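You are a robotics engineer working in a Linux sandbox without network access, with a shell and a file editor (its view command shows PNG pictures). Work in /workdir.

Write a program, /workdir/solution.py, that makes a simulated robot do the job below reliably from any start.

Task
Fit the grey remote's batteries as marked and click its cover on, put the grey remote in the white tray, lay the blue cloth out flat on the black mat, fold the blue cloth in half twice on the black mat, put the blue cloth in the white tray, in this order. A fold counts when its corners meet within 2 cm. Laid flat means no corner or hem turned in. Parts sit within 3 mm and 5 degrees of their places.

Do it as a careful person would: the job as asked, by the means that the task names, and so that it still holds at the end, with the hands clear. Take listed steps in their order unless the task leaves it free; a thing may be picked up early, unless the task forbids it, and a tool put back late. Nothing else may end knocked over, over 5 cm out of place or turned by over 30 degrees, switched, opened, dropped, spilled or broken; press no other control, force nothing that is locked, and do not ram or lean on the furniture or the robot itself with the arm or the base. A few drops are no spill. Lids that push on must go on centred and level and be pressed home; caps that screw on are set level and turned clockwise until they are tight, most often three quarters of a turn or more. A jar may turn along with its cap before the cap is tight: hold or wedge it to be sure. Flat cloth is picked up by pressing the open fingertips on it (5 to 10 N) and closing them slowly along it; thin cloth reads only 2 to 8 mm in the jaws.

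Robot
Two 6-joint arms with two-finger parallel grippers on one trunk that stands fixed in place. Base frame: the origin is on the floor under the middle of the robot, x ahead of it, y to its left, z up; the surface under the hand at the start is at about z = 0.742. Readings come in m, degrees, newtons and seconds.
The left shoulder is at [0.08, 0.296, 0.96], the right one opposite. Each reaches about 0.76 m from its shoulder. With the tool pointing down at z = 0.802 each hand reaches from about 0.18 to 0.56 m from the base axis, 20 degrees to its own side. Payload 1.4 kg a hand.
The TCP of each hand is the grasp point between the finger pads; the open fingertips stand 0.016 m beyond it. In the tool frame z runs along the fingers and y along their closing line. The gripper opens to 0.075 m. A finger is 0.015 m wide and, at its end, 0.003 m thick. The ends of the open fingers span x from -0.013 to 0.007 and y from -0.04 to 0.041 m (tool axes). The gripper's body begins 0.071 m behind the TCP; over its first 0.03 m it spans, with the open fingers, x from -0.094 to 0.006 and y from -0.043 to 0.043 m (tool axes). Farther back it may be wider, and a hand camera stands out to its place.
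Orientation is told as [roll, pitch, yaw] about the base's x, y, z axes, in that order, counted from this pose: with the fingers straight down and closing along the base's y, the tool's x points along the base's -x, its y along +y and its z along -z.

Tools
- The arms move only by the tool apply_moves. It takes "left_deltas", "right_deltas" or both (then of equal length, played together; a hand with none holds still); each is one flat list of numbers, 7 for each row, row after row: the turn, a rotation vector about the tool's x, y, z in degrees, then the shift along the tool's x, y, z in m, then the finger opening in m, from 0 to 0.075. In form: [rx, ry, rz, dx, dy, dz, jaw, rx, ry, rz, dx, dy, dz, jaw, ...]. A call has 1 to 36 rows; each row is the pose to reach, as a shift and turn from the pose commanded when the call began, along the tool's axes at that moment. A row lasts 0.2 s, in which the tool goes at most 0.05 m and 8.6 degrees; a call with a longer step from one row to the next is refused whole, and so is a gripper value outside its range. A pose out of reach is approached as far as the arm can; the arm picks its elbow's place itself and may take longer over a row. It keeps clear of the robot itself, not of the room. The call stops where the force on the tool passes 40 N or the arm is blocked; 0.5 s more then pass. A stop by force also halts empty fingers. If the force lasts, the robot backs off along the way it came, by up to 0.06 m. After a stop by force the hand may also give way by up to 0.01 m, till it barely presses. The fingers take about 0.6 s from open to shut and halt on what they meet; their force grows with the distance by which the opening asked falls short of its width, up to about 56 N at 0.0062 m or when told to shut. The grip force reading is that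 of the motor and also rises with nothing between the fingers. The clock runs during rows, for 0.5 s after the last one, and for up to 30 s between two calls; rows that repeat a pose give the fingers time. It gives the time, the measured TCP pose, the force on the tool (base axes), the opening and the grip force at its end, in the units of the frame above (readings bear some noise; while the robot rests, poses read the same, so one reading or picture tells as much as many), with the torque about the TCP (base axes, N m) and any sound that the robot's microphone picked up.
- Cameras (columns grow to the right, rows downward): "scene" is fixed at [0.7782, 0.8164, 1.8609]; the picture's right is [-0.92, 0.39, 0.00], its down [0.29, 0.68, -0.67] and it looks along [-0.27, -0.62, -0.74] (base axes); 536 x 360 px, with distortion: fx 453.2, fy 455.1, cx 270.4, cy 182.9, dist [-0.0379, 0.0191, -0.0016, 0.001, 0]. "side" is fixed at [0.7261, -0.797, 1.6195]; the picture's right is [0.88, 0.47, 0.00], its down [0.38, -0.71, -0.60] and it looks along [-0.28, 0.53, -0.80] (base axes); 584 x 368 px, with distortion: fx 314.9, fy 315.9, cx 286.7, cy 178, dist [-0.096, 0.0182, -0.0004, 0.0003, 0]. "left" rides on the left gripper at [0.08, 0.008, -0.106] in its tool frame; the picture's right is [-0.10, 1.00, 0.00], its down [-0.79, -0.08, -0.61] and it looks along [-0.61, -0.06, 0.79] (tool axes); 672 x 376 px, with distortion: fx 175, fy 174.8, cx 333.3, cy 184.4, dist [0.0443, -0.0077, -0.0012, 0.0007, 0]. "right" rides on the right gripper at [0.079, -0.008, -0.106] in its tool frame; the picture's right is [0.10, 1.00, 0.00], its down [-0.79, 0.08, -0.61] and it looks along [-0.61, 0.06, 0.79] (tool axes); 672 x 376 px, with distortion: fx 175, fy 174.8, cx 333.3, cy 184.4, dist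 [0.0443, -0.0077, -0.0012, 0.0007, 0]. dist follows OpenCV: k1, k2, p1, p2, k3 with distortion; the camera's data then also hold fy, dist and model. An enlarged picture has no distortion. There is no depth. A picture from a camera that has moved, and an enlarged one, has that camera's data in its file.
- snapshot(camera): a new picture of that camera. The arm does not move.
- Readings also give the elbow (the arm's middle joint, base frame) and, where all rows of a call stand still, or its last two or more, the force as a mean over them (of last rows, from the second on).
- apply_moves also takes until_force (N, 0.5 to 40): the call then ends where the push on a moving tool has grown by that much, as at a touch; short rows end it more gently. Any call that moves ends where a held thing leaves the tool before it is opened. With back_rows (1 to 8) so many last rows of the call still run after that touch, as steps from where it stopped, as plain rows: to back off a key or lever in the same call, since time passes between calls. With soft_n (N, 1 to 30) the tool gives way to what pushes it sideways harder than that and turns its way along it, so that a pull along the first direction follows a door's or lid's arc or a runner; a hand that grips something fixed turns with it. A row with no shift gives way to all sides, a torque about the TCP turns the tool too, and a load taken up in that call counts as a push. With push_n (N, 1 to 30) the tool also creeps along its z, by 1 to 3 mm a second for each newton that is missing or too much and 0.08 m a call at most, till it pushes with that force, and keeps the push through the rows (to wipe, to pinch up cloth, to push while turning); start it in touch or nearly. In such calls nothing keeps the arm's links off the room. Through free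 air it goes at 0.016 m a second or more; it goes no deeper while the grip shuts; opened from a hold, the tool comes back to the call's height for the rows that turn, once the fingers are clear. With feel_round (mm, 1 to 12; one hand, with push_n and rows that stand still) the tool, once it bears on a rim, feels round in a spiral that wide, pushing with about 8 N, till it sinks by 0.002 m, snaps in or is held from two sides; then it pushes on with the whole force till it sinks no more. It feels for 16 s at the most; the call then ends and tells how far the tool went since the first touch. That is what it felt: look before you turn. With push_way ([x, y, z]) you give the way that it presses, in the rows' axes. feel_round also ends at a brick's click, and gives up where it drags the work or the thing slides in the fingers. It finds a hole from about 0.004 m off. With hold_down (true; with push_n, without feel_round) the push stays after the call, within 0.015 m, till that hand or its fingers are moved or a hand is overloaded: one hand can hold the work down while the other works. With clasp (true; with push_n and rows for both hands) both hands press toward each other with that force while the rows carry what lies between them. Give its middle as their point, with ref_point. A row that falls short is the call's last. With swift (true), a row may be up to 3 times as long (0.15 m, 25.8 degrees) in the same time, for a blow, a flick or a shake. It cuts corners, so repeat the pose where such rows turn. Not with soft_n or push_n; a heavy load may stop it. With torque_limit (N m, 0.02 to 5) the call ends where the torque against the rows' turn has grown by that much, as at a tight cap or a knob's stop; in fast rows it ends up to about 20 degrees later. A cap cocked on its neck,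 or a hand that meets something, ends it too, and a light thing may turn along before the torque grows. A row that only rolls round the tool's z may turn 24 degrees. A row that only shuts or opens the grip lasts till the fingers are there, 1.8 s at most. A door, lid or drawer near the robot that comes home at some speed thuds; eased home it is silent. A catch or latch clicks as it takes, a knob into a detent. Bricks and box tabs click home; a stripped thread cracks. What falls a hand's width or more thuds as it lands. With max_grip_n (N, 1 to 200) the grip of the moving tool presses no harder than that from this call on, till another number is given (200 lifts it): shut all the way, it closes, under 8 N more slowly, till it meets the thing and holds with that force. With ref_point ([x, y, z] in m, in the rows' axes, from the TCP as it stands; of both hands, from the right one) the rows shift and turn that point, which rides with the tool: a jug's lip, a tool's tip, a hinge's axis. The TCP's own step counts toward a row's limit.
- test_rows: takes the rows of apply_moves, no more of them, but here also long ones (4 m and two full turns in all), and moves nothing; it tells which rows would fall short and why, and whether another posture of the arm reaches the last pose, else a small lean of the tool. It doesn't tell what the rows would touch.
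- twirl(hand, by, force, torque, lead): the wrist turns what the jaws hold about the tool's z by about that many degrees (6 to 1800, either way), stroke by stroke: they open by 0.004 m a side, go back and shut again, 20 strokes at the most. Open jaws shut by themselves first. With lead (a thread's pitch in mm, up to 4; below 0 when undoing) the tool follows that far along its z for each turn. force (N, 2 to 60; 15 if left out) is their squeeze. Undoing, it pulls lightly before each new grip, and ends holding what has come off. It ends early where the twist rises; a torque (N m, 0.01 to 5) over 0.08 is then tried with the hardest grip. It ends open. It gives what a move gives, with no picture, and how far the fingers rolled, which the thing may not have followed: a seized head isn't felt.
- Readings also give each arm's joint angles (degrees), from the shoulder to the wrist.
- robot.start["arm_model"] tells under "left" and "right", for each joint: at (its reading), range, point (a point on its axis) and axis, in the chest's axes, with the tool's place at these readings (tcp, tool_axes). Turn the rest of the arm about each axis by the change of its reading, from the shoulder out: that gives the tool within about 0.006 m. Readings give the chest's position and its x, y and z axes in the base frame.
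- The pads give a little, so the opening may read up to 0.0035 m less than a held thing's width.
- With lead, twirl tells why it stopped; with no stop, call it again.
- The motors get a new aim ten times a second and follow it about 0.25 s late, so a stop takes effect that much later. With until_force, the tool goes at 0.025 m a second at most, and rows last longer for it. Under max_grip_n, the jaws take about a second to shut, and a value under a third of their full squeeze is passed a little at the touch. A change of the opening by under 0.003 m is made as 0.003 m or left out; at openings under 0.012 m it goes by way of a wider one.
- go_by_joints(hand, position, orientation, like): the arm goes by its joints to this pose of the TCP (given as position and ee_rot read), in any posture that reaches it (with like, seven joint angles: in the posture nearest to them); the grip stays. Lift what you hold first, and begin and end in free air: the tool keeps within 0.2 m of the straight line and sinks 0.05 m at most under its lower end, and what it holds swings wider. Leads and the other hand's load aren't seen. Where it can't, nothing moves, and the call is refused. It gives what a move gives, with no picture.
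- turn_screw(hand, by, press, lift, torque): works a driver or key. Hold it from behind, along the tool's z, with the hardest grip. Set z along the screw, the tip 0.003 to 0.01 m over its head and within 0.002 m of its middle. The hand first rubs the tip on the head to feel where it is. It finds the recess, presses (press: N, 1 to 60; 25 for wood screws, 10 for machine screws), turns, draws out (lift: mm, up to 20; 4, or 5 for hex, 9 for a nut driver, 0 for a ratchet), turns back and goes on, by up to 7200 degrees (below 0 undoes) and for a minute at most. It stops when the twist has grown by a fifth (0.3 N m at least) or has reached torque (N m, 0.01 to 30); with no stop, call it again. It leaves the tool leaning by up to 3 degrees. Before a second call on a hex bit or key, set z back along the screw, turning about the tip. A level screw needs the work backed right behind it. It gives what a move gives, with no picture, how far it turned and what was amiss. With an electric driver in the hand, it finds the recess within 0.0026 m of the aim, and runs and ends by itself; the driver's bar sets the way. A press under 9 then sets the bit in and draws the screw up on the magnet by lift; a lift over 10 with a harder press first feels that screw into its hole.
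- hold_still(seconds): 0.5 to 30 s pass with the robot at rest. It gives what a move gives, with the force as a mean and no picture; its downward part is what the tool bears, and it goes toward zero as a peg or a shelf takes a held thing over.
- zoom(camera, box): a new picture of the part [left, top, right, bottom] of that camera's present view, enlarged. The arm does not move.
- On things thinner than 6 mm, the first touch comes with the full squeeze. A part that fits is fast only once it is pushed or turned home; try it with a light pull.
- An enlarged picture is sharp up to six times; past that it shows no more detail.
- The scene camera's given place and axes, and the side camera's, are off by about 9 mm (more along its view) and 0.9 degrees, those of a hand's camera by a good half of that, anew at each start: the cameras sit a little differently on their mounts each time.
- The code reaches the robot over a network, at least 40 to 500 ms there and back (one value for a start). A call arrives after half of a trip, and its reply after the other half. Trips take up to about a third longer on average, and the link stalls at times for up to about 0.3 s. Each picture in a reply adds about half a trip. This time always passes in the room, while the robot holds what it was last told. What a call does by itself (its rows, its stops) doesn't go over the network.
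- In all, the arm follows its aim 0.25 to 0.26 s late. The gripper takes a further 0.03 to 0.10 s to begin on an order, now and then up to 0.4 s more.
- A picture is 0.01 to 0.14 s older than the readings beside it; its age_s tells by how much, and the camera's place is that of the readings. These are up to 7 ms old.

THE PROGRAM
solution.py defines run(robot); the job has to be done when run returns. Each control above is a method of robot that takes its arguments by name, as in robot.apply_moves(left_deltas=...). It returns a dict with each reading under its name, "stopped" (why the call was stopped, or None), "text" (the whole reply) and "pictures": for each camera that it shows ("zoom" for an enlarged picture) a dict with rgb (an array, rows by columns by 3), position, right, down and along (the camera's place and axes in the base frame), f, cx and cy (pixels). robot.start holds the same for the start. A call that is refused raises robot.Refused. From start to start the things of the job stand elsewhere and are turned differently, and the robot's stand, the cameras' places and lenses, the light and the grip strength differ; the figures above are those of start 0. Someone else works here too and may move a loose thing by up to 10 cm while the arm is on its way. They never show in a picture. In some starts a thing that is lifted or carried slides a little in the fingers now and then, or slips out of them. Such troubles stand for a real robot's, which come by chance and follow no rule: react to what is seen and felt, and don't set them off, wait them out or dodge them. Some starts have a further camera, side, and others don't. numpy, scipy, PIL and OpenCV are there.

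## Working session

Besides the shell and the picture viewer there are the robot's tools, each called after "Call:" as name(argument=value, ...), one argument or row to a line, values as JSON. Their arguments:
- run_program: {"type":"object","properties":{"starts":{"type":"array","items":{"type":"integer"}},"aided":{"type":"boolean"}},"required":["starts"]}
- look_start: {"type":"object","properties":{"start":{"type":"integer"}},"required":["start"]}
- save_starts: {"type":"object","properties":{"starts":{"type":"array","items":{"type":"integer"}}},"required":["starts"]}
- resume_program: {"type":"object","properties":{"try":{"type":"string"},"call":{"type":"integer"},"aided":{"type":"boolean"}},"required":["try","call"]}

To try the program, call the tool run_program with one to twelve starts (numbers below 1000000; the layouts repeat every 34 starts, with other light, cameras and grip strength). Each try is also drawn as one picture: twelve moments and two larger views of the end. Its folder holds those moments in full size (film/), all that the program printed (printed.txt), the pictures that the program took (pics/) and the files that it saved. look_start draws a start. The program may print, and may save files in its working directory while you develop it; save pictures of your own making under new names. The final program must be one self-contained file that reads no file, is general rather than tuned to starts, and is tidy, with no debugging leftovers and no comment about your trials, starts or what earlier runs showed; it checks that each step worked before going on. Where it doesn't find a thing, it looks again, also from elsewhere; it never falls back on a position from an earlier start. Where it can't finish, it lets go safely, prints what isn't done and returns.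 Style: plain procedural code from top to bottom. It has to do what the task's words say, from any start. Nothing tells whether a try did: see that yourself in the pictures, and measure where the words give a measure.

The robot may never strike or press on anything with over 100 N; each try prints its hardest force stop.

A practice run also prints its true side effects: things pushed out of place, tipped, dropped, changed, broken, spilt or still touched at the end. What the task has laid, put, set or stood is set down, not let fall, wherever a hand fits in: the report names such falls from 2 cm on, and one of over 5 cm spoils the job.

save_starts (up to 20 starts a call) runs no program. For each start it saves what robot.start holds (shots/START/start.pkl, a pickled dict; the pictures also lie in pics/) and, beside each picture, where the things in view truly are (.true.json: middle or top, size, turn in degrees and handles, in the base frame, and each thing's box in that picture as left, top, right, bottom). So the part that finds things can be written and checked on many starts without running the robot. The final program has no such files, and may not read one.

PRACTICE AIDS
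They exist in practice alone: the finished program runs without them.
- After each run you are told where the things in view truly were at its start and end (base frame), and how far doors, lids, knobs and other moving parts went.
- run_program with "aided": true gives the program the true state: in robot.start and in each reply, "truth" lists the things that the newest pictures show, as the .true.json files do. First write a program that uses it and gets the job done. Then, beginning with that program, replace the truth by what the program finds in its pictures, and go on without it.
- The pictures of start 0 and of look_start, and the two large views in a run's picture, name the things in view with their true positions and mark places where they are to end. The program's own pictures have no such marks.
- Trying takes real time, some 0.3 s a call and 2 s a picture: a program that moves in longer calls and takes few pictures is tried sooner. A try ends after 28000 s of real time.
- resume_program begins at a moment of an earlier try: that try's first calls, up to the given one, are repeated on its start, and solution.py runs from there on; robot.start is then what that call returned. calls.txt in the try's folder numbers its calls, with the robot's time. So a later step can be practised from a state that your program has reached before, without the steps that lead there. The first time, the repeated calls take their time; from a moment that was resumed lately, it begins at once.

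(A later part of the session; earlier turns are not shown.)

```bash
cd /workdir; mkdir -p dev view; cat > dev/summ.py <<'E'
import json,pickle,glob,numpy as np
for s in range(34):
    d=pickle.load(open(f'shots/{s}/start.pkl','rb'))
    th={}
    for c in ['scene','side','left','right']:
        try: j=json.load(open(f'shots/{s}/pics/000_{c}.true.json'))
        except: continue
        for t in j['things']:
            key=(t['name'],tuple(t.get('centre',t.get('top'))))
            th[key]=t
    print('---',s,list(d['pictures']),d['left_position'],d['right_position'],d['chest position'], d['pictures']['scene']['position'], d['pictures']['scene']['rgb'].shape,d['pictures']['left']['rgb'].shape,d['pictures']['left']['f'])
    for k,t in sorted(th.items()):
        print('   ',t['name'],k[1],t.get('size'),t.get('yaw'),t.get('tilt'),t.get('lies_open',''),t.get('top_z',''))
E
python3 dev/summ.py
```

```text
--- 0 ['scene', 'right', 'left', 'side'] [0.3706, 0.2289, 0.9585] [0.3155, -0.1038, 0.9589] [-0.0001, -0.0001, 0.96] [0.7782 0.8164 1.8609] (360, 536, 3) (376, 672, 3) 175.0
    battery cover (0.322, 0.209, 0.746) [0.061, 0.048, 0.012] -93.0 0  
    battery rest (0.319, 0.3, 0.745) [0.07, 0.066, 0.011] -90.0 0  
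    black mat (0.486, -0.08, 0.742) [0.42, 0.42] -90.0 None  
    blue cloth (0.645, 0.296, 0.763) None None None 0.23 0.81
    grey remote (0.394, 0.238, 0.751) [0.17, 0.048, 0.022] -89.0 0  
    red battery (0.274, 0.236, 0.747) [0.05, 0.014, 0.015] -140.0 0  
    red battery (0.474, 0.276, 0.747) [0.05, 0.014, 0.015] 5.0 0  
    white tray (0.516, -0.465, 0.744) [0.198, 0.298] -70.0 None  
--- 1 ['scene', 'right', 'left', 'side'] [0.2933, 0.2603, 1.0226] [0.2689, -0.0073, 0.9599] [-0.0001, -0.0, 0.9599] [ 0.5423 -0.9667  1.4386] (360, 536, 3) (376, 672, 3) 175.0
    battery cover (0.288, 0.243, 0.746) [0.061, 0.048, 0.012] -81.0 0  
    battery rest (0.269, 0.35, 0.745) [0.07, 0.066, 0.011] -90.0 0  
    black mat (0.436, -0.03, 0.742) [0.42, 0.42] -90.0 None  
    blue cloth (0.549, 0.351, 0.757) None None None 0.3 0.797
    grey remote (0.362, 0.299, 0.751) [0.17, 0.048, 0.022] -94.0 0  
    red battery (0.223, 0.281, 0.747) [0.05, 0.014, 0.015] -67.0 0  
    red battery (0.269, 0.489, 0.747) [0.05, 0.014, 0.015] 28.0 0  
    white tray (0.485, -0.418, 0.744) [0.198, 0.298] -67.0 None  
--- 2 ['scene', 'right', 'left', 'side'] [0.2823, 0.1758, 0.9965] [0.2653, -0.0507, 0.96] [0.0001, -0.0001, 0.9601] [ 0.5816 -0.8919  1.5113] (360, 536, 3) (376, 672, 3) 175.0
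    battery cover (0.251, 0.209, 0.746) [0.061, 0.048, 0.012] -87.0 0  
    battery rest (0.269, 0.3, 0.745) [0.07, 0.066, 0.011] -90.0 0  
    black mat (0.436, -0.08, 0.742) [0.42, 0.42] -90.0 None  
    blue cloth (0.616, 0.302, 0.759) None None None 0.26 0.798
    grey remote (0.391, 0.263, 0.751) [0.17, 0.048, 0.022] 94.0 0  
    red battery (0.241, 0.15, 0.747) [0.05, 0.014, 0.015] -165.0 0  
    red battery (0.315, 0.407, 0.747) [0.05, 0.014, 0.015] -74.0 0  
    white tray (0.407, -0.463, 0.744) [0.198, 0.298] -75.0 None  
--- 3 ['scene', 'right', 'left', 'side'] [0.3277, 0.2217, 0.9796] [0.3204, -0.0871, 0.9597] [0.0, 0.0001, 0.96] [ 0.7776 -1.1548  1.6788] (360, 536, 3) (376, 672, 3) 175.0
    battery cover (0.448, 0.161, 0.747) [0.061, 0.048, 0.012] 85.0 2  
    battery rest (0.319, 0.3, 0.745) [0.07, 0.066, 0.011] -90.0 0  
    black mat (0.486, -0.08, 0.742) [0.42, 0.42] -90.0 None  
    blue cloth (0.659, 0.265, 0.759) None None None 0.25 0.798
    grey remote (0.436, 0.326, 0.751) [0.17, 0.048, 0.022] -77.0 0  
    red battery (0.33, 0.211, 0.747) [0.05, 0.014, 0.015] 83.0 0  
    red battery (0.387, 0.179, 0.747) [0.05, 0.014, 0.015] -101.0 0  
    white tray (0.464, -0.469, 0.744) [0.198, 0.298] -98.0 None  
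--- 4 ['scene', 'right', 'left', 'side'] [0.3531, 0.1784, 0.9586] [0.2675, -0.0538, 0.9584] [-0.0, 0.0001, 0.96] [0.5259 0.4911 1.6958] (360, 536, 3) (376, 672, 3) 175.0
    battery cover (0.332, 0.176, 0.746) [0.061, 0.048, 0.012] 167.0 0  
    battery rest (0.319, 0.3, 0.745) [0.07, 0.066, 0.011] -90.0 0  
    black mat (0.486, -0.08, 0.742) [0.42, 0.42] -90.0 None  
    blue cloth (0.661, 0.272, 0.76) None None None 0.25 0.798
    grey remote (0.406, 0.245, 0.751) [0.17, 0.048, 0.022] -90.0 0  
    red battery (0.266, 0.211, 0.747) [0.05, 0.014, 0.015] 67.0 0  
    red battery (0.499, 0.211, 0.747) [0.05, 0.014, 0.015] 94.0 0  
    white tray (0.484, -0.442, 0.744) [0.198, 0.298] -93.0 None  
--- 5 ['scene', 'right', 'left', 'side'] [0.3298, 0.3085, 0.9594] [0.2695, -0.0363, 0.9615] [0.0, 0.0001, 0.96] [ 0.7661 -1.1391  1.6983] (360, 536, 3) (376, 672, 3) 175.0
    battery cover (0.246, 0.233, 0.746) [0.061, 0.048, 0.012] -108.0 0  
    battery rest (0.269, 0.35, 0.745) [0.07, 0.066, 0.011] -90.0 0  
    black mat (0.436, -0.03, 0.742) [0.42, 0.42] -90.0 None  
    blue cloth (0.554, 0.313, 0.762) None None None 0.24 0.803
    grey remote (0.374, 0.261, 0.752) [0.17, 0.048, 0.022] -105.0 1  
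    red battery (0.229, 0.31, 0.747) [0.05, 0.014, 0.015] -67.0 45  
    red battery (0.373, 0.436, 0.747) [0.05, 0.014, 0.015] -39.0 0  
    white tray (0.502, -0.415, 0.744) [0.198, 0.298] -71.0 None  
--- 6 ['scene', 'right', 'left', 'side'] [0.3331, 0.2131, 0.9591] [0.3142, -0.1058, 0.9596] [-0.0002, 0.0001, 0.9598] [ 0.675  -1.2478  1.5889] (360, 536, 3) (376, 672, 3) 175.0
    battery cover (0.303, 0.148, 0.746) [0.061, 0.048, 0.012] -129.0 0  
    battery rest (0.319, 0.25, 0.745) [0.07, 0.066, 0.011] -90.0 0  
    black mat (0.486, -0.13, 0.742) [0.42, 0.42] -90.0 None  
    blue cloth (0.642, 0.252, 0.763) None None None 0.22 0.818
    grey remote (0.435, 0.175, 0.751) [0.17, 0.048, 0.022] -81.0 0  
    red battery (0.342, 0.366, 0.747) [0.05, 0.014, 0.015] -64.0 0  
    red battery (0.525, 0.309, 0.747) [0.05, 0.014, 0.015] 86.0 0  
    white tray (0.47, -0.489, 0.744) [0.198, 0.298] -96.0 None  
--- 7 ['scene', 'right', 'left', 'side'] [0.297, 0.1474, 1.0154] [0.2662, -0.0725, 1.0079] [-0.0, -0.0, 0.96] [ 0.6143 -0.7586  1.6476] (360, 536, 3) (376, 672, 3) 175.0
    battery cover (0.291, 0.175, 0.746) [0.061, 0.048, 0.012] 105.0 0  
    battery rest (0.319, 0.3, 0.745) [0.07, 0.066, 0.011] -90.0 0  
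    black mat (0.486, -0.08, 0.742) [0.42, 0.42] -90.0 None  
    blue cloth (0.641, 0.314, 0.761) None None None 0.25 0.803
    grey remote (0.45, 0.211, 0.752) [0.17, 0.048, 0.022] -77.0 1  
    red battery (0.295, 0.245, 0.747) [0.05, 0.014, 0.015] 2.0 0  
    red battery (0.472, 0.393, 0.747) [0.05, 0.014, 0.015] -5.0 0  
    white tray (0.45, -0.471, 0.744) [0.198, 0.298] -105.0 None  
--- 8 ['scene', 'right', 'left', 'side'] [0.2352, 0.4864, 1.0194] [0.2674, -0.0578, 0.9578] [-0.0001, 0.0001, 0.9602] [0.7971 0.5436 1.7273] (360, 536, 3) (376, 672, 3) 175.0
    battery cover (0.329, 0.208, 0.746) [0.061, 0.048, 0.012] -85.0 0  
    battery rest (0.319, 0.3, 0.745) [0.07, 0.066, 0.011] -90.0 0  
    black mat (0.486, -0.08, 0.742) [0.42, 0.42] -90.0 None  
    blue cloth (0.645, 0.216, 0.76) None None None 0.26 0.798
    grey remote (0.406, 0.234, 0.751) [0.17, 0.048, 0.022] -92.0 0  
    red battery (0.283, 0.205, 0.747) [0.05, 0.014, 0.015] -93.0 0  
    red battery (0.48, 0.271, 0.747) [0.05, 0.014, 0.015] 59.0 0  
    white tray (0.534, -0.468, 0.744) [0.198, 0.298] -84.0 None  
--- 9 ['scene', 'right', 'left', 'side'] [0.2724, 0.4487, 1.0179] [0.2483, -0.1079, 1.0168] [-0.0, -0.0003, 0.9601] [ 0.3173 -0.8677  1.6071] (360, 536, 3) (376, 672, 3) 175.0
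    battery cover (0.297, 0.072, 0.746) [0.061, 0.048, 0.012] -79.0 0  
    battery rest (0.371, 0.237, 0.745) [0.07, 0.066, 0.011] -84.0 0  
    black mat (0.486, -0.18, 0.742) [0.42, 0.42] -90.0 None  
    blue cloth (0.615, 0.141, 0.767) None None None 0.21 0.835
    grey remote (0.404, 0.045, 0.753) [0.17, 0.048, 0.022] 116.0 1  
    red battery (0.354, 0.203, 0.755) [0.05, 0.014, 0.015] 95.0 9  
    red battery (0.46, 0.181, 0.747) [0.05, 0.014, 0.015] -167.0 0  
    white tray (0.504, -0.526, 0.744) [0.198, 0.298] -90.0 None  
--- 10 ['scene', 'right', 'left', 'side'] [0.2235, 0.5017, 0.9969] [0.2667, -0.055, 0.9918] [0.0, 0.0001, 0.96] [ 0.5899 -0.7207  1.6531] (360, 536, 3) (376, 672, 3) 175.0
    battery cover (0.53, 0.24, 0.746) [0.061, 0.048, 0.012] 72.0 0  
    battery rest (0.369, 0.35, 0.745) [0.07, 0.066, 0.011] -90.0 0  
    black mat (0.536, -0.03, 0.742) [0.42, 0.42] -90.0 None  
    blue cloth (0.687, 0.319, 0.766) None None None 0.2 0.821
    grey remote (0.456, 0.295, 0.751) [0.17, 0.048, 0.022] -90.0 0  
    red battery (0.311, 0.287, 0.747) [0.05, 0.014, 0.015] -90.0 0  
    red battery (0.353, 0.207, 0.747) [0.05, 0.014, 0.015] -140.0 0  
    white tray (0.507, -0.42, 0.744) [0.198, 0.298] -86.0 None  
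--- 11 ['scene', 'right', 'left', 'side'] [0.3459, 0.1909, 0.9595] [0.3176, -0.0977, 0.9595] [0.0, -0.0002, 0.9599] [ 0.7348 -0.6767  1.6856] (360, 536, 3) (376, 672, 3) 175.0
    battery cover (0.507, 0.281, 0.746) [0.061, 0.048, 0.012] -65.0 0  
    battery rest (0.369, 0.25, 0.745) [0.07, 0.066, 0.011] -90.0 0  
    black mat (0.536, -0.13, 0.742) [0.42, 0.42] -90.0 None  
    blue cloth (0.638, 0.22, 0.761) None None None 0.23 0.8
    grey remote (0.436, 0.161, 0.751) [0.17, 0.048, 0.022] -170.0 0  
    red battery (0.386, 0.301, 0.747) [0.05, 0.014, 0.015] -176.0 0  
    red battery (0.43, 0.247, 0.747) [0.05, 0.014, 0.015] 88.0 0  
    white tray (0.485, -0.506, 0.744) [0.198, 0.298] -95.0 None  
--- 12 ['scene', 'right', 'left', 'side'] [0.3469, 0.2951, 0.9583] [0.2667, -0.0582, 0.959] [0.0001, 0.0, 0.96] [0.4976 0.9455 1.8604] (360, 536, 3) (376, 672, 3) 175.0
    battery cover (0.235, 0.164, 0.746) [0.061, 0.048, 0.012] 91.0 0  
    battery rest (0.219, 0.3, 0.745) [0.07, 0.066, 0.011] -90.0 0  
    black mat (0.386, -0.08, 0.742) [0.42, 0.42] -90.0 None  
    blue cloth (0.57, 0.272, 0.76) None None None 0.25 0.8
    grey remote (0.362, 0.276, 0.751) [0.17, 0.048, 0.022] -86.0 0  
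    red battery (0.194, 0.224, 0.747) [0.05, 0.014, 0.015] 14.0 0  
    red battery (0.295, 0.444, 0.747) [0.05, 0.014, 0.015] 165.0 0  
    white tray (0.383, -0.463, 0.744) [0.198, 0.298] -81.0 None  
--- 13 ['scene', 'right', 'left', 'side'] [0.3072, 0.2482, 0.9591] [0.2696, -0.0465, 0.9592] [0.0001, 0.0001, 0.9599] [0.782  0.5093 1.6705] (360, 536, 3) (376, 672, 3) 175.0
    battery cover (0.317, 0.175, 0.746) [0.061, 0.048, 0.012] 19.0 0  
    battery rest (0.319, 0.3, 0.745) [0.07, 0.066, 0.011] -90.0 0  
    black mat (0.486, -0.08, 0.742) [0.42, 0.42] -90.0 None  
    blue cloth (0.654, 0.244, 0.759) None None None 0.26 0.797
    grey remote (0.464, 0.182, 0.752) [0.17, 0.048, 0.022] 83.0 1  
    red battery (0.315, 0.414, 0.747) [0.05, 0.014, 0.015] 20.0 0  
    red battery (0.403, 0.435, 0.747) [0.05, 0.014, 0.015] 47.0 0  
    white tray (0.465, -0.444, 0.744) [0.198, 0.298] -90.0 None  
--- 14 ['scene', 'right', 'left', 'side'] [0.3107, 0.3245, 1.0027] [0.2701, -0.0177, 0.9813] [-0.0, -0.0002, 0.9601] [ 0.7114 -0.6805  1.642 ] (360, 536, 3) (376, 672, 3) 175.0
    battery cover (0.303, 0.319, 0.746) [0.061, 0.048, 0.012] -171.0 0  
    battery rest (0.269, 0.4, 0.745) [0.07, 0.066, 0.011] -90.0 0  
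    black mat (0.436, 0.02, 0.742) [0.42, 0.42] -90.0 None  
    blue cloth (0.606, 0.339, 0.761) None None None 0.25 0.798
    grey remote (0.415, 0.453, 0.751) [0.17, 0.048, 0.022] 96.0 0  
    red battery (0.252, 0.497, 0.747) [0.05, 0.014, 0.015] -23.0 0  
    red battery (0.296, 0.246, 0.748) [0.05, 0.014, 0.015] -79.0 3  
    white tray (0.509, -0.366, 0.744) [0.198, 0.298] -76.0 None  
--- 15 ['scene', 'right', 'left', 'side'] [0.3508, 0.1789, 0.9581] [0.3132, -0.1064, 0.9889] [-0.0001, -0.0001, 0.9599] [ 0.48   -0.8486  1.6075] (360, 536, 3) (376, 672, 3) 175.0
    battery cover (0.353, 0.073, 0.746) [0.061, 0.048, 0.012] 159.0 0  
    battery rest (0.366, 0.244, 0.745) [0.07, 0.066, 0.011] -102.0 0  
    black mat (0.536, -0.18, 0.742) [0.42, 0.42] -90.0 None  
    blue cloth (0.718, 0.204, 0.761) None None None 0.26 0.803
    grey remote (0.497, 0.149, 0.751) [0.17, 0.048, 0.022] -85.0 0  
    red battery (0.419, 0.17, 0.747) [0.05, 0.014, 0.015] -115.0 73  
    red battery (0.479, 0.266, 0.747) [0.05, 0.014, 0.015] 20.0 0  
    white tray (0.551, -0.524, 0.744) [0.198, 0.298] -91.0 None  
--- 16 ['scene', 'right', 'left', 'side'] [0.3575, 0.2239, 0.9581] [0.2611, -0.0744, 0.9846] [-0.0, 0.0, 0.9598] [ 0.6506 -0.6053  1.7039] (360, 536, 3) (376, 672, 3) 175.0
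    battery cover (0.256, 0.104, 0.747) [0.061, 0.048, 0.012] 28.0 3  
    battery rest (0.263, 0.24, 0.745) [0.07, 0.066, 0.011] -94.0 0  
    black mat (0.436, -0.13, 0.742) [0.42, 0.42] -90.0 None  
    blue cloth (0.57, 0.183, 0.76) None None None 0.26 0.801
    grey remote (0.352, 0.213, 0.751) [0.17, 0.048, 0.022] -87.0 0  
    red battery (0.252, 0.266, 0.755) [0.05, 0.014, 0.015] 12.0 9  
    red battery (0.444, 0.129, 0.747) [0.05, 0.014, 0.015] 81.0 0  
    white tray (0.38, -0.498, 0.744) [0.198, 0.298] -91.0 None  
--- 17 ['scene', 'right', 'left', 'side'] [0.3066, 0.2505, 1.0256] [0.2672, -0.0368, 0.9595] [-0.0002, -0.0002, 0.96] [ 0.7482 -0.8584  1.9937] (360, 536, 3) (376, 672, 3) 175.0
    battery cover (0.416, 0.171, 0.746) [0.061, 0.048, 0.012] 93.0 0  
    battery rest (0.319, 0.3, 0.745) [0.07, 0.066, 0.011] -90.0 0  
    black mat (0.486, -0.08, 0.742) [0.42, 0.42] -90.0 None  
    blue cloth (0.629, 0.25, 0.759) None None None 0.27 0.799
    grey remote (0.461, 0.391, 0.751) [0.17, 0.048, 0.022] -89.0 0  
    red battery (0.375, 0.401, 0.747) [0.05, 0.014, 0.015] 148.0 0  
    red battery (0.386, 0.278, 0.747) [0.05, 0.014, 0.015] 66.0 0  
    white tray (0.492, -0.452, 0.744) [0.198, 0.298] -99.0 None  
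--- 18 ['scene', 'right', 'left', 'side'] [0.2638, 0.0766, 1.005] [0.2798, -0.1799, 1.0265] [0.0, 0.0, 0.9601] [ 0.6401 -0.9594  1.4399] (360, 536, 3) (376, 672, 3) 175.0
    battery cover (0.214, 0.052, 0.747) [0.061, 0.048, 0.012] 23.0 3  
    battery rest (0.203, 0.22, 0.745) [0.07, 0.066, 0.011] -79.0 0  
    black mat (0.386, -0.18, 0.742) [0.42, 0.42] -90.0 None  
    blue cloth (0.554, 0.18, 0.759) None None None 0.24 0.796
    grey remote (0.308, 0.123, 0.751) [0.17, 0.048, 0.022] -86.0 0  
    red battery (0.195, 0.137, 0.747) [0.05, 0.014, 0.015] 93.0 0  
    red battery (0.226, 0.297, 0.747) [0.05, 0.014, 0.015] -169.0 91  
    white tray (0.354, -0.569, 0.744) [0.198, 0.298] -89.0 None  
--- 19 ['scene', 'right', 'left', 'side'] [0.2985, 0.1487, 1.0035] [0.2581, -0.0801, 1.0069] [-0.0, -0.0, 0.96] [ 0.425  -0.8048  1.5952] (360, 536, 3) (376, 672, 3) 175.0
    battery cover (0.252, 0.104, 0.747) [0.061, 0.048, 0.012] -78.0 2  
    battery rest (0.273, 0.228, 0.745) [0.07, 0.066, 0.011] -80.0 0  
    black mat (0.436, -0.13, 0.742) [0.42, 0.42] -90.0 None  
    blue cloth (0.554, 0.213, 0.762) None None None 0.24 0.803
    grey remote (0.405, 0.134, 0.752) [0.17, 0.048, 0.022] -96.0 1  
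    red battery (0.325, 0.144, 0.747) [0.05, 0.014, 0.015] 133.0 0  
    red battery (0.328, 0.21, 0.752) [0.05, 0.014, 0.015] -162.0 11  
    white tray (0.43, -0.47, 0.744) [0.198, 0.298] -90.0 None  
--- 20 ['scene', 'right', 'left', 'side'] [0.322, 0.2273, 0.9832] [0.261, -0.0701, 1.0015] [-0.0001, 0.0001, 0.96] [ 0.5262 -0.7861  1.66  ] (360, 536, 3) (376, 672, 3) 175.0
    battery cover (0.328, 0.156, 0.747) [0.061, 0.048, 0.012] 58.0 3  
    battery rest (0.376, 0.286, 0.745) [0.07, 0.066, 0.011] -89.0 0  
    black mat (0.486, -0.08, 0.742) [0.42, 0.42] -90.0 None  
    blue cloth (0.657, 0.243, 0.766) None None None 0.2 0.843
    grey remote (0.461, 0.243, 0.751) [0.17, 0.048, 0.022] 89.0 0  
    red battery (0.294, 0.325, 0.747) [0.05, 0.014, 0.015] 33.0 0  
    red battery (0.346, 0.245, 0.754) [0.05, 0.014, 0.015] 99.0 130  
    white tray (0.465, -0.462, 0.744) [0.198, 0.298] -75.0 None  
--- 21 ['scene', 'right', 'left', 'side'] [0.3517, 0.2593, 0.9798] [0.3228, -0.0851, 0.9589] [0.0, -0.0002, 0.96] [ 0.7634 -0.8272  1.4269] (360, 536, 3) (376, 672, 3) 175.0
    battery cover (0.239, 0.147, 0.747) [0.061, 0.048, 0.012] -43.0 3  
    battery rest (0.269, 0.3, 0.745) [0.07, 0.066, 0.011] -90.0 0  
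    black mat (0.436, -0.08, 0.742) [0.42, 0.42] -90.0 None  
    blue cloth (0.609, 0.31, 0.762) None None None 0.25 0.81
    grey remote (0.346, 0.176, 0.753) [0.17, 0.048, 0.022] 89.0 1  
    red battery (0.279, 0.232, 0.747) [0.05, 0.014, 0.015] -48.0 0  
    red battery (0.431, 0.272, 0.747) [0.05, 0.014, 0.015] -117.0 0  
    white tray (0.4, -0.469, 0.744) [0.198, 0.298] -88.0 None  
--- 22 ['scene', 'right', 'left', 'side'] [0.3308, 0.2154, 0.9585] [0.2678, -0.0349, 0.9593] [0.0001, -0.0001, 0.96] [0.6762 0.6488 1.5942] (360, 536, 3) (376, 672, 3) 175.0
    battery cover (0.367, 0.191, 0.746) [0.061, 0.048, 0.012] -168.0 0  
    battery rest (0.353, 0.277, 0.745) [0.07, 0.066, 0.011] -83.0 0  
    black mat (0.536, -0.08, 0.742) [0.42, 0.42] -90.0 None  
    blue cloth (0.651, 0.352, 0.758) None None None 0.3 0.798
    grey remote (0.497, 0.28, 0.751) [0.17, 0.048, 0.022] -86.0 0  
    red battery (0.373, 0.279, 0.755) [0.05, 0.014, 0.015] -83.0 1  
    red battery (0.534, 0.415, 0.747) [0.05, 0.014, 0.015] 0.0 0  
    white tray (0.51, -0.47, 0.744) [0.198, 0.298] -105.0 None  
--- 23 ['scene', 'right', 'left', 'side'] [0.2985, 0.3407, 0.9585] [0.2699, -0.0156, 0.984] [0.0, -0.0, 0.96] [0.7079 0.9388 1.86  ] (360, 536, 3) (376, 672, 3) 175.0
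    battery cover (0.319, 0.29, 0.746) [0.061, 0.048, 0.012] -60.0 0  
    battery rest (0.319, 0.4, 0.745) [0.07, 0.066, 0.011] -90.0 0  
    black mat (0.486, 0.02, 0.742) [0.42, 0.42] -90.0 None  
    blue cloth (0.641, 0.418, 0.76) None None None 0.27 0.806
    grey remote (0.426, 0.32, 0.751) [0.17, 0.048, 0.022] -100.0 0  
    red battery (0.305, 0.473, 0.747) [0.05, 0.014, 0.015] -157.0 0  
    red battery (0.44, 0.507, 0.747) [0.05, 0.014, 0.015] 65.0 0  
    white tray (0.442, -0.325, 0.744) [0.198, 0.298] -89.0 None  
    white tray (0.442, -0.325, 0.752) [0.21, 0.31, 0.025] -89.0 0  
--- 24 ['scene', 'right', 'left', 'side'] [0.3527, 0.178, 0.9595] [0.2636, -0.0636, 0.9815] [0.0, 0.0, 0.9599] [ 0.4397 -0.9463  1.4161] (360, 536, 3) (376, 672, 3) 175.0
    battery cover (0.488, 0.122, 0.746) [0.061, 0.048, 0.012] 18.0 0  
    battery rest (0.376, 0.292, 0.745) [0.07, 0.066, 0.011] -78.0 0  
    black mat (0.536, -0.13, 0.742) [0.42, 0.42] -90.0 None  
    blue cloth (0.708, 0.231, 0.762) None None None 0.23 0.801
    grey remote (0.499, 0.305, 0.751) [0.17, 0.048, 0.022] 84.0 0  
    red battery (0.396, 0.296, 0.755) [0.05, 0.014, 0.015] -78.0 1  
    red battery (0.403, 0.207, 0.747) [0.05, 0.014, 0.015] 97.0 0  
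    white tray (0.49, -0.474, 0.744) [0.198, 0.298] -88.0 None  
--- 25 ['scene', 'right', 'left', 'side'] [0.298, 0.2593, 0.9787] [0.2683, -0.0428, 0.9605] [-0.0001, 0.0001, 0.9601] [0.5545 1.4904 1.9217] (360, 536, 3) (376, 672, 3) 175.0
    battery cover (0.281, 0.232, 0.746) [0.061, 0.048, 0.012] -1.0 0  
    battery rest (0.269, 0.35, 0.745) [0.07, 0.066, 0.011] -90.0 0  
    black mat (0.436, -0.03, 0.742) [0.42, 0.42] -90.0 None  
    blue cloth (0.602, 0.357, 0.758) None None None 0.29 0.8
    grey remote (0.387, 0.29, 0.751) [0.17, 0.048, 0.022] -79.0 0  
    red battery (0.224, 0.259, 0.747) [0.05, 0.014, 0.015] -85.0 0  
    red battery (0.332, 0.468, 0.747) [0.05, 0.014, 0.015] 97.0 0  
    white tray (0.512, -0.38, 0.744) [0.198, 0.298] -95.0 None  
--- 26 ['scene', 'right', 'left', 'side'] [0.3246, 0.227, 0.9579] [0.31, -0.1205, 0.9582] [0.0001, 0.0001, 0.9599] [0.6116 1.0214 1.6492] (360, 536, 3) (376, 672, 3) 175.0
    battery cover (0.195, 0.153, 0.746) [0.061, 0.048, 0.012] -42.0 0  
    battery rest (0.219, 0.25, 0.745) [0.07, 0.066, 0.011] -90.0 0  
    black mat (0.386, -0.13, 0.742) [0.42, 0.42] -90.0 None  
    blue cloth (0.488, 0.231, 0.765) None None None 0.21 0.84
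    grey remote (0.338, 0.209, 0.751) [0.17, 0.048, 0.022] -80.0 0  
    red battery (0.238, 0.169, 0.747) [0.05, 0.014, 0.015] -60.0 0  
    red battery (0.272, 0.384, 0.747) [0.05, 0.014, 0.015] 141.0 0  
    white tray (0.394, -0.481, 0.744) [0.198, 0.298] -95.0 None  
    white tray (0.394, -0.481, 0.752) [0.21, 0.31, 0.025] -95.0 0  
--- 27 ['scene', 'right', 'left', 'side'] [0.3174, 0.3691, 0.9593] [0.2692, 0.0196, 0.9605] [0.0001, -0.0001, 0.96] [0.5431 0.8977 1.3901] (360, 536, 3) (376, 672, 3) 175.0
    battery cover (0.263, 0.507, 0.746) [0.061, 0.048, 0.012] 44.0 0  
    battery rest (0.28, 0.389, 0.745) [0.07, 0.066, 0.011] -92.0 0  
    black mat (0.436, 0.02, 0.742) [0.42, 0.42] -90.0 None  
    blue cloth (0.591, 0.357, 0.759) None None None 0.27 0.801
    grey remote (0.381, 0.461, 0.751) [0.17, 0.048, 0.022] 108.0 0  
    red battery (0.22, 0.387, 0.747) [0.05, 0.014, 0.015] -94.0 166  
    red battery (0.335, 0.294, 0.747) [0.05, 0.014, 0.015] 50.0 0  
    white tray (0.395, -0.324, 0.744) [0.198, 0.298] -87.0 None  
    white tray (0.395, -0.324, 0.752) [0.21, 0.31, 0.025] -87.0 0  
--- 28 ['scene', 'right', 'left', 'side'] [0.2861, 0.172, 1.0132] [0.3103, -0.1161, 0.9587] [-0.0, 0.0001, 0.9599] [0.6993 0.4113 1.7116] (360, 536, 3) (376, 672, 3) 175.0
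    battery cover (0.334, 0.132, 0.746) [0.061, 0.048, 0.012] 106.0 0  
    battery rest (0.314, 0.283, 0.745) [0.07, 0.066, 0.011] -117.0 0  
    black mat (0.486, -0.13, 0.742) [0.42, 0.42] -90.0 None  
    blue cloth (0.64, 0.217, 0.762) None None None 0.22 0.805
    grey remote (0.406, 0.195, 0.751) [0.17, 0.048, 0.022] -90.0 0  
    red battery (0.278, 0.334, 0.747) [0.05, 0.014, 0.015] 29.0 171  
    red battery (0.478, 0.183, 0.747) [0.05, 0.014, 0.015] -89.0 0  
    white tray (0.459, -0.502, 0.744) [0.198, 0.298] -105.0 None  
--- 29 ['scene', 'right', 'left', 'side'] [0.308, 0.1295, 0.9601] [0.3015, -0.1411, 0.9591] [0.0002, -0.0, 0.9601] [0.7604 0.3453 1.7368] (360, 536, 3) (376, 672, 3) 175.0
    battery cover (0.316, 0.142, 0.746) [0.061, 0.048, 0.012] -115.0 0  
    battery rest (0.319, 0.25, 0.745) [0.07, 0.066, 0.011] -90.0 0  
    black mat (0.486, -0.13, 0.742) [0.42, 0.42] -90.0 None  
    blue cloth (0.63, 0.217, 0.761) None None None 0.25 0.805
    grey remote (0.437, 0.266, 0.751) [0.17, 0.048, 0.022] -107.0 0  
    red battery (0.279, 0.179, 0.747) [0.05, 0.014, 0.015] 51.0 0  
    red battery (0.396, 0.129, 0.747) [0.05, 0.014, 0.015] -95.0 0  
    white tray (0.517, -0.489, 0.744) [0.198, 0.298] -86.0 None  
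--- 30 ['scene', 'right', 'left', 'side'] [0.3485, 0.1878, 0.9593] [0.3225, -0.0814, 0.96] [-0.0, -0.0002, 0.9601] [0.4573 0.6014 1.6483] (360, 536, 3) (376, 672, 3) 175.0
    battery cover (0.389, 0.143, 0.747) [0.061, 0.048, 0.012] -114.0 2  
    battery rest (0.319, 0.3, 0.745) [0.07, 0.066, 0.011] -90.0 0  
    black mat (0.486, -0.08, 0.742) [0.42, 0.42] -90.0 None  
    blue cloth (0.65, 0.262, 0.763) None None None 0.22 0.805
    grey remote (0.455, 0.304, 0.751) [0.17, 0.048, 0.022] 103.0 0  
    red battery (0.279, 0.18, 0.747) [0.05, 0.014, 0.015] -86.0 0  
    red battery (0.321, 0.181, 0.747) [0.05, 0.014, 0.015] -115.0 0  
    white tray (0.464, -0.457, 0.744) [0.198, 0.298] -84.0 None  
--- 31 ['scene', 'right', 'left', 'side'] [0.2499, 0.4808, 0.9767] [0.3128, -0.1135, 0.9863] [-0.0, 0.0001, 0.9601] [ 0.5787 -0.8614  1.5156] (360, 536, 3) (376, 672, 3) 175.0
    battery cover (0.386, 0.17, 0.746) [0.061, 0.048, 0.012] 11.0 0  
    battery rest (0.356, 0.265, 0.745) [0.07, 0.066, 0.011] -90.0 0  
    black mat (0.536, -0.13, 0.742) [0.42, 0.42] -90.0 None  
    blue cloth (0.661, 0.203, 0.766) None None None 0.21 0.824
    grey remote (0.475, 0.154, 0.752) [0.17, 0.048, 0.022] -92.0 1  
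    red battery (0.34, 0.311, 0.753) [0.05, 0.014, 0.015] -95.0 17  
    red battery (0.512, 0.322, 0.747) [0.05, 0.014, 0.015] -101.0 0  
    white tray (0.502, -0.468, 0.744) [0.198, 0.298] -92.0 None  
--- 32 ['scene', 'right', 'left', 'side'] [0.3224, 0.3327, 1.0159] [0.2688, -0.0445, 0.9618] [0.0, -0.0004, 0.96] [ 0.7099 -0.8505  1.9169] (360, 536, 3) (376, 672, 3) 175.0
    battery cover (0.282, 0.249, 0.746) [0.061, 0.048, 0.012] -128.0 0  
    battery rest (0.269, 0.35, 0.745) [0.07, 0.066, 0.011] -90.0 0  
    black mat (0.436, -0.03, 0.742) [0.42, 0.42] -90.0 None  
    blue cloth (0.62, 0.319, 0.761) None None None 0.26 0.799
    grey remote (0.411, 0.383, 0.751) [0.17, 0.048, 0.022] -84.0 0  
    red battery (0.252, 0.427, 0.747) [0.05, 0.014, 0.015] 158.0 0  
    red battery (0.347, 0.246, 0.747) [0.05, 0.014, 0.015] -80.0 0  
    white tray (0.377, -0.421, 0.744) [0.198, 0.298] -89.0 None  
--- 33 ['scene', 'right', 'left', 'side'] [0.2486, 0.4839, 0.955] [0.2603, -0.0777, 0.9911] [0.0, -0.0, 0.9599] [ 0.5729 -0.7027  1.7245] (360, 536, 3) (376, 672, 3) 175.0
    battery cover (0.359, 0.159, 0.746) [0.061, 0.048, 0.012] 25.0 0  
    battery rest (0.369, 0.25, 0.745) [0.07, 0.066, 0.011] -90.0 0  
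    black mat (0.536, -0.13, 0.742) [0.42, 0.42] -90.0 None  
    blue cloth (0.686, 0.179, 0.761) None None None 0.24 0.801
    grey remote (0.45, 0.194, 0.751) [0.17, 0.048, 0.022] -89.0 0  
    red battery (0.503, 0.346, 0.747) [0.05, 0.014, 0.015] -22.0 0  
    red battery (0.527, 0.284, 0.747) [0.05, 0.014, 0.015] -85.0 0  
    white tray (0.518, -0.485, 0.744) [0.198, 0.298] -86.0 None  
```

```bash
cd /workdir; cat > dev/mont.py <<'E'
import pickle,numpy as np,cv2,sys
def mont(ims,cols,name,sc=1):
    h=max(i.shape[0] for i in ims);w=max(i.shape[1] for i in ims)
    rows=(len(ims)+cols-1)//cols
    o=np.zeros((rows*h,cols*w,3),np.uint8)
    for k,i in enumerate(ims):
        o[k//cols*h:k//cols*h+i.shape[0],k%cols*w:k%cols*w+i.shape[1]]=i
    if sc!=1:o=cv2.resize(o,None,fx=sc,fy=sc,interpolation=cv2.INTER_AREA if sc<1 else cv2.INTER_CUBIC)
    cv2.imwrite(name,o[...,::-1])
if __name__=='__main__':
  for g in range(3):
    ims=[]
    for s in range(g*12,min(34,g*12+12)):
        d=pickle.load(open(f'shots/{s}/start.pkl','rb'))
        i=d['pictures']['scene']['rgb'].copy()
        cv2.putText(i,str(s),(5,25),0,0.9,(255,255,0),2)
        ims.append(i)
    mont(ims,3,f'view/scenes{g}.png')
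E
python3 dev/mont.py
```

```text
(no output)
```

View /workdir/view/scenes0.png

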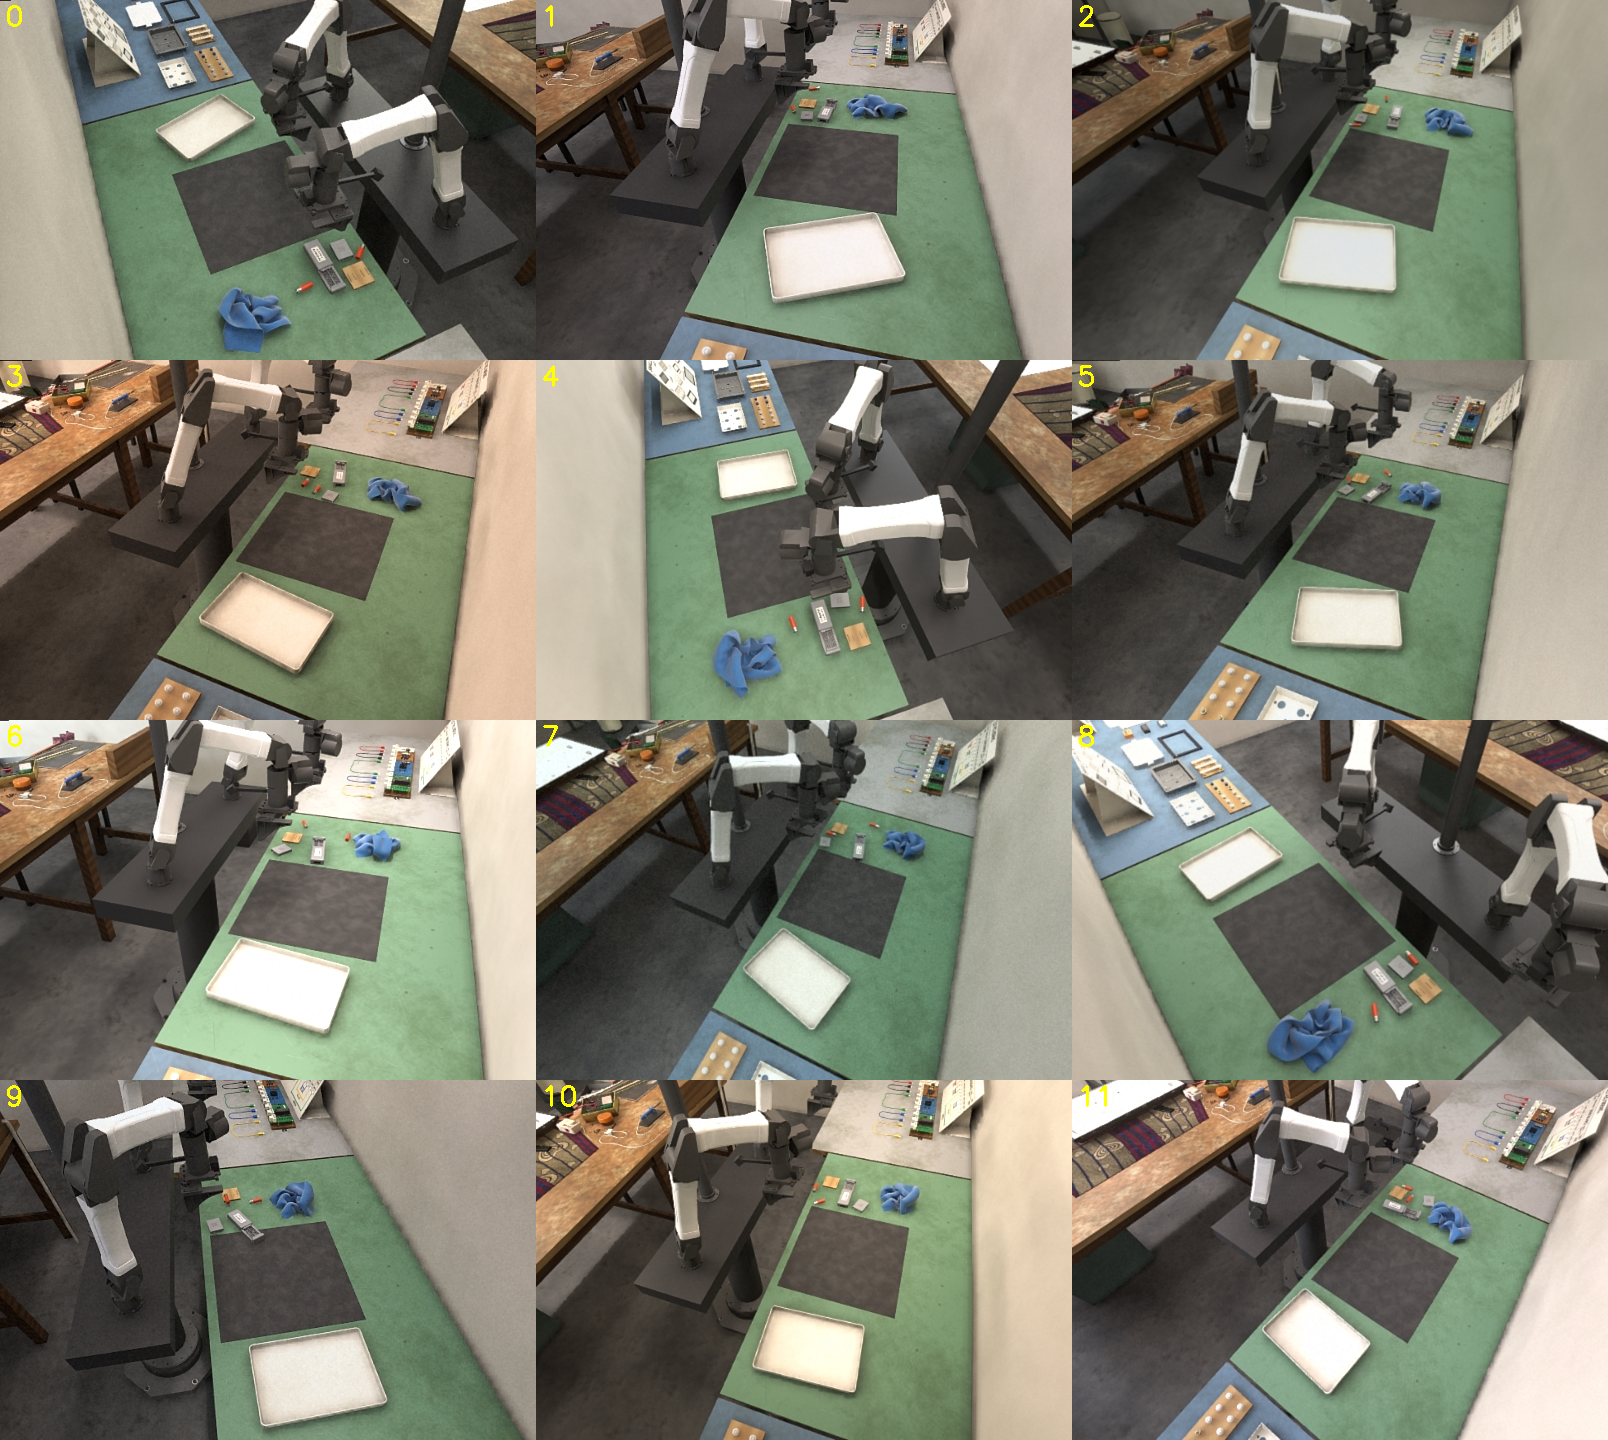

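Call:
look_start(
  start=20,
)

```text
t: 0.0
left_position: [0.322, 0.2273, 0.9832]
left_ee_rot: [-0.7, 0.0, -0.4]
left_contact_force: [0.8, 0.5, -0.7]
left_ft_torque: [-0.02, 0.01, -0.02]
left_finger_gap: 0.0751
left_finger_force: 0.0
left_joint angles: [13.0, 9.1, 0.0, 94.0, 76.8, 89.3, 12.7]
left_elbow: [0.1199, 0.2861, 1.2212]
right_position: [0.261, -0.0701, 1.0015]
right_ee_rot: [0.5, 0.2, 0.9]
right_contact_force: [-0.2, 0.6, 0.0]
right_ft_torque: [-0.02, -0.02, 0.05]
right_finger_gap: 0.0751
right_finger_force: 0.1
right_joint angles: [43.0, 14.2, 0.0, 83.7, 81.9, 89.5, 42.1]
right_elbow: [0.122, -0.2419, 1.2161]
chest position: [-0.0001, 0.0001, 0.96]
chest axes: [[1.0, -0.0002, 0.0], [0.0002, 1.0, 0.0], [0.0, 0.0, 1.0]]
pictures: runs/003_start20/pics/000_scene.png, runs/003_start20/pics/000_right.png, runs/003_start20/pics/000_left.png, runs/003_start20/pics/000_side.png
```

```bash
cd /workdir; cat > solution.py <<'E'
import numpy as np, time, pickle
def run(robot):
    print([k for k in dir(robot) if not k.startswith('_')])
    print(robot.start.get('truth'))
    for cam,box in [('left',[270,0,410,150]),('left',[320,80,390,140]),('left',[275,35,335,95]),('left',[335,10,400,90]),('left',[290,0,345,50]),('scene',[290,225,380,305]),('scene',[205,275,305,360]),('right',[440,65,620,215]),('side',[295,75,425,135])]:
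        t=time.time()
        r=robot.zoom(camera=cam,box=box)
        print(r['text'],time.time()-t)
        for c,p in r['pictures'].items():
            print(c,{kk:(vv.shape if kk=='rgb' else vv) for kk,vv in p.items()})
    print(r.keys())
    r=robot.apply_moves(left_deltas=[0,0,0,0,0,0.03,0.075,0,0,0,0,0,0.06,0.075,0,0,0,0,0,0.09,0.075])
    print(r['text']); print(r.keys(), r['pictures'].keys()); print(r.get('truth'))
    r=robot.hold_still(seconds=0.5)
    print(r['text']); print(r.keys(), r['pictures'].keys())
    r=robot.snapshot(camera='left')
    print(r['text']); print(r.keys(), r['pictures'].keys())
    r=robot.test_rows(left_deltas=[0,0,0,-0.1,0,0,0.075,0,0,0,-0.2,0,0,0.075,0,0,0,-0.3,0,0,0.075,0,0,0,-0.4,0,0,0.075])
    print(r)
E
```

```text
(no output)
```

Call:
run_program(
  starts=[0],
  aided=true,
)

```text
start 0: the program ran to its end; ended at 6 s after 13 calls; force stops 0; side effects: none; picture: runs/004_start0/film.png
truly, at the start (base frame, m): grey remote middle [0.394, 0.238, 0.751], turned -89.0 degrees; red battery middle [0.274, 0.236, 0.747], turned -140.0 degrees; red battery middle [0.474, 0.276, 0.747], turned 5.0 degrees; battery cover middle [0.322, 0.209, 0.746], turned -93.0 degrees; white tray top [0.516, -0.465, 0.744], turned -70.0 degrees; blue cloth middle [0.645, 0.296, 0.763], its own corners [[0.549, 0.357, 0.741], [0.558, 0.257, 0.741], [0.701, 0.225, 0.746], [0.655, 0.39, 0.741]], 23% lying open; black mat top [0.486, -0.08, 0.742], turned -90.0 degrees; battery rest middle [0.319, 0.3, 0.745], turned -90.0 degrees
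truly, at the end (base frame, m): grey remote middle [0.394, 0.238, 0.751], turned -89.0 degrees; red battery middle [0.274, 0.236, 0.747], turned -140.0 degrees; red battery middle [0.474, 0.276, 0.747], turned 5.0 degrees; battery cover middle [0.322, 0.209, 0.746], turned -93.0 degrees; white tray top [0.516, -0.465, 0.744], turned -70.0 degrees; blue cloth middle [0.645, 0.296, 0.763], its own corners [[0.549, 0.357, 0.741], [0.558, 0.257, 0.741], [0.701, 0.225, 0.746], [0.655, 0.39, 0.741]], 23% lying open; black mat top [0.486, -0.08, 0.742], turned -90.0 degrees; battery rest middle [0.319, 0.3, 0.745], turned -90.0 degrees
t_contact_force: [-0.3, -0.6, -0.1]
right_mean force: [-0.08, 0.15, 0.15]
right_ft_torque: [-0.01, 0.0, 0.03]
right_finger_gap: 0.075
right_finger_force: 0.0
right_joint angles: [33.3, 19.0, 0.0, 87.1, 73.8, 90.0, 32.4]
right_elbow: [0.149, -0.242, 1.2101]
chest position: [-0.0001, -0.0001, 0.96]
chest axes: [[1.0, 0.0, 0.0], [0.0, 1.0, 0.0], [0.0, 0.0, 1.0]]
dict_keys(['stopped', 'text', 't', 'left_position', 'left_ee_rot', 'left_contact_force', 'left_mean force', 'left_ft_torque', 'left_finger_gap', 'left_finger_force', 'left_joint angles', 'left_elbow', 'right_position', 'right_ee_rot', 'right_contact_force', 'right_mean force', 'right_ft_torque', 'right_finger_gap', 'right_finger_force', 'right_joint angles', 'right_elbow', 'chest position', 'chest axes', 'truth', 'pictures']) dict_keys([])
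taken
dict_keys(['stopped', 'text', 'taken', 'truth', 'pictures']) dict_keys(['left'])
{'stopped': None, 'text': 'left hand would fall short: row 2, 3, 4 (row 2: joint 4 at its end (1 is at the shoulder); short by 0.046 m and 0.0 degrees; no clear posture reaches the last pose from here)', 'left hand would fall short': 'row 2, 3, 4 (row 2: joint 4 at its end (1 is at the shoulder); short by 0.046 m and 0.0 degrees; no clear posture reaches the last pose from here)', 'truth': [{'name': 'grey remote', 'centre': [0.394, 0.238, 0.751], 'size': [0.17, 0.048, 0.022], 'yaw': -89.0, 'tilt': 0, 'foot_top_z': [0.74, 0.762]}, {'name': 'red battery', 'centre': [0.274, 0.236, 0.747], 'size': [0.05, 0.014, 0.015], 'yaw': -140.0, 'tilt': 0, 'foot_top_z': [0.74, 0.754]}, {'name': 'red battery', 'centre': [0.474, 0.276, 0.747], 'size': [0.05, 0.014, 0.015], 'yaw': 5.0, 'tilt': 0, 'foot_top_z': [0.74, 0.754]}, {'name': 'battery cover', 'centre': [0.322, 0.209, 0.746], 'size': [0.061, 0.048, 0.012], 'yaw': -93.0, 'tilt': 0, 'foot_top_z': [0.74, 0.751]}, {'name': 'white tray', 'top': [0.516, -0.465, 0.744], 'size': [0.198, 0.298], 'yaw': -70.0}, {'name': 'blue cloth', 'centre': [0.645, 0.296, 0.763], 'corners': [[0.732, 0.347, 0.747], [0.549, 0.357, 0.741], [0.558, 0.257, 0.741], [0.688, 0.22, 0.741]], 'top_z': 0.81, 'own_corners': [[0.549, 0.357, 0.741], [0.558, 0.257, 0.741], [0.701, 0.225, 0.746], [0.655, 0.39, 0.741]], 'lies_open': 0.23}, {'name': 'black mat', 'top': [0.486, -0.08, 0.742], 'size': [0.42, 0.42], 'yaw': -90.0}, {'name': 'battery rest', 'centre': [0.319, 0.3, 0.745], 'size': [0.07, 0.066, 0.011], 'yaw': -90.0, 'tilt': 0, 'foot_top_z': [0.74, 0.751]}], 'pictures': {}}
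```

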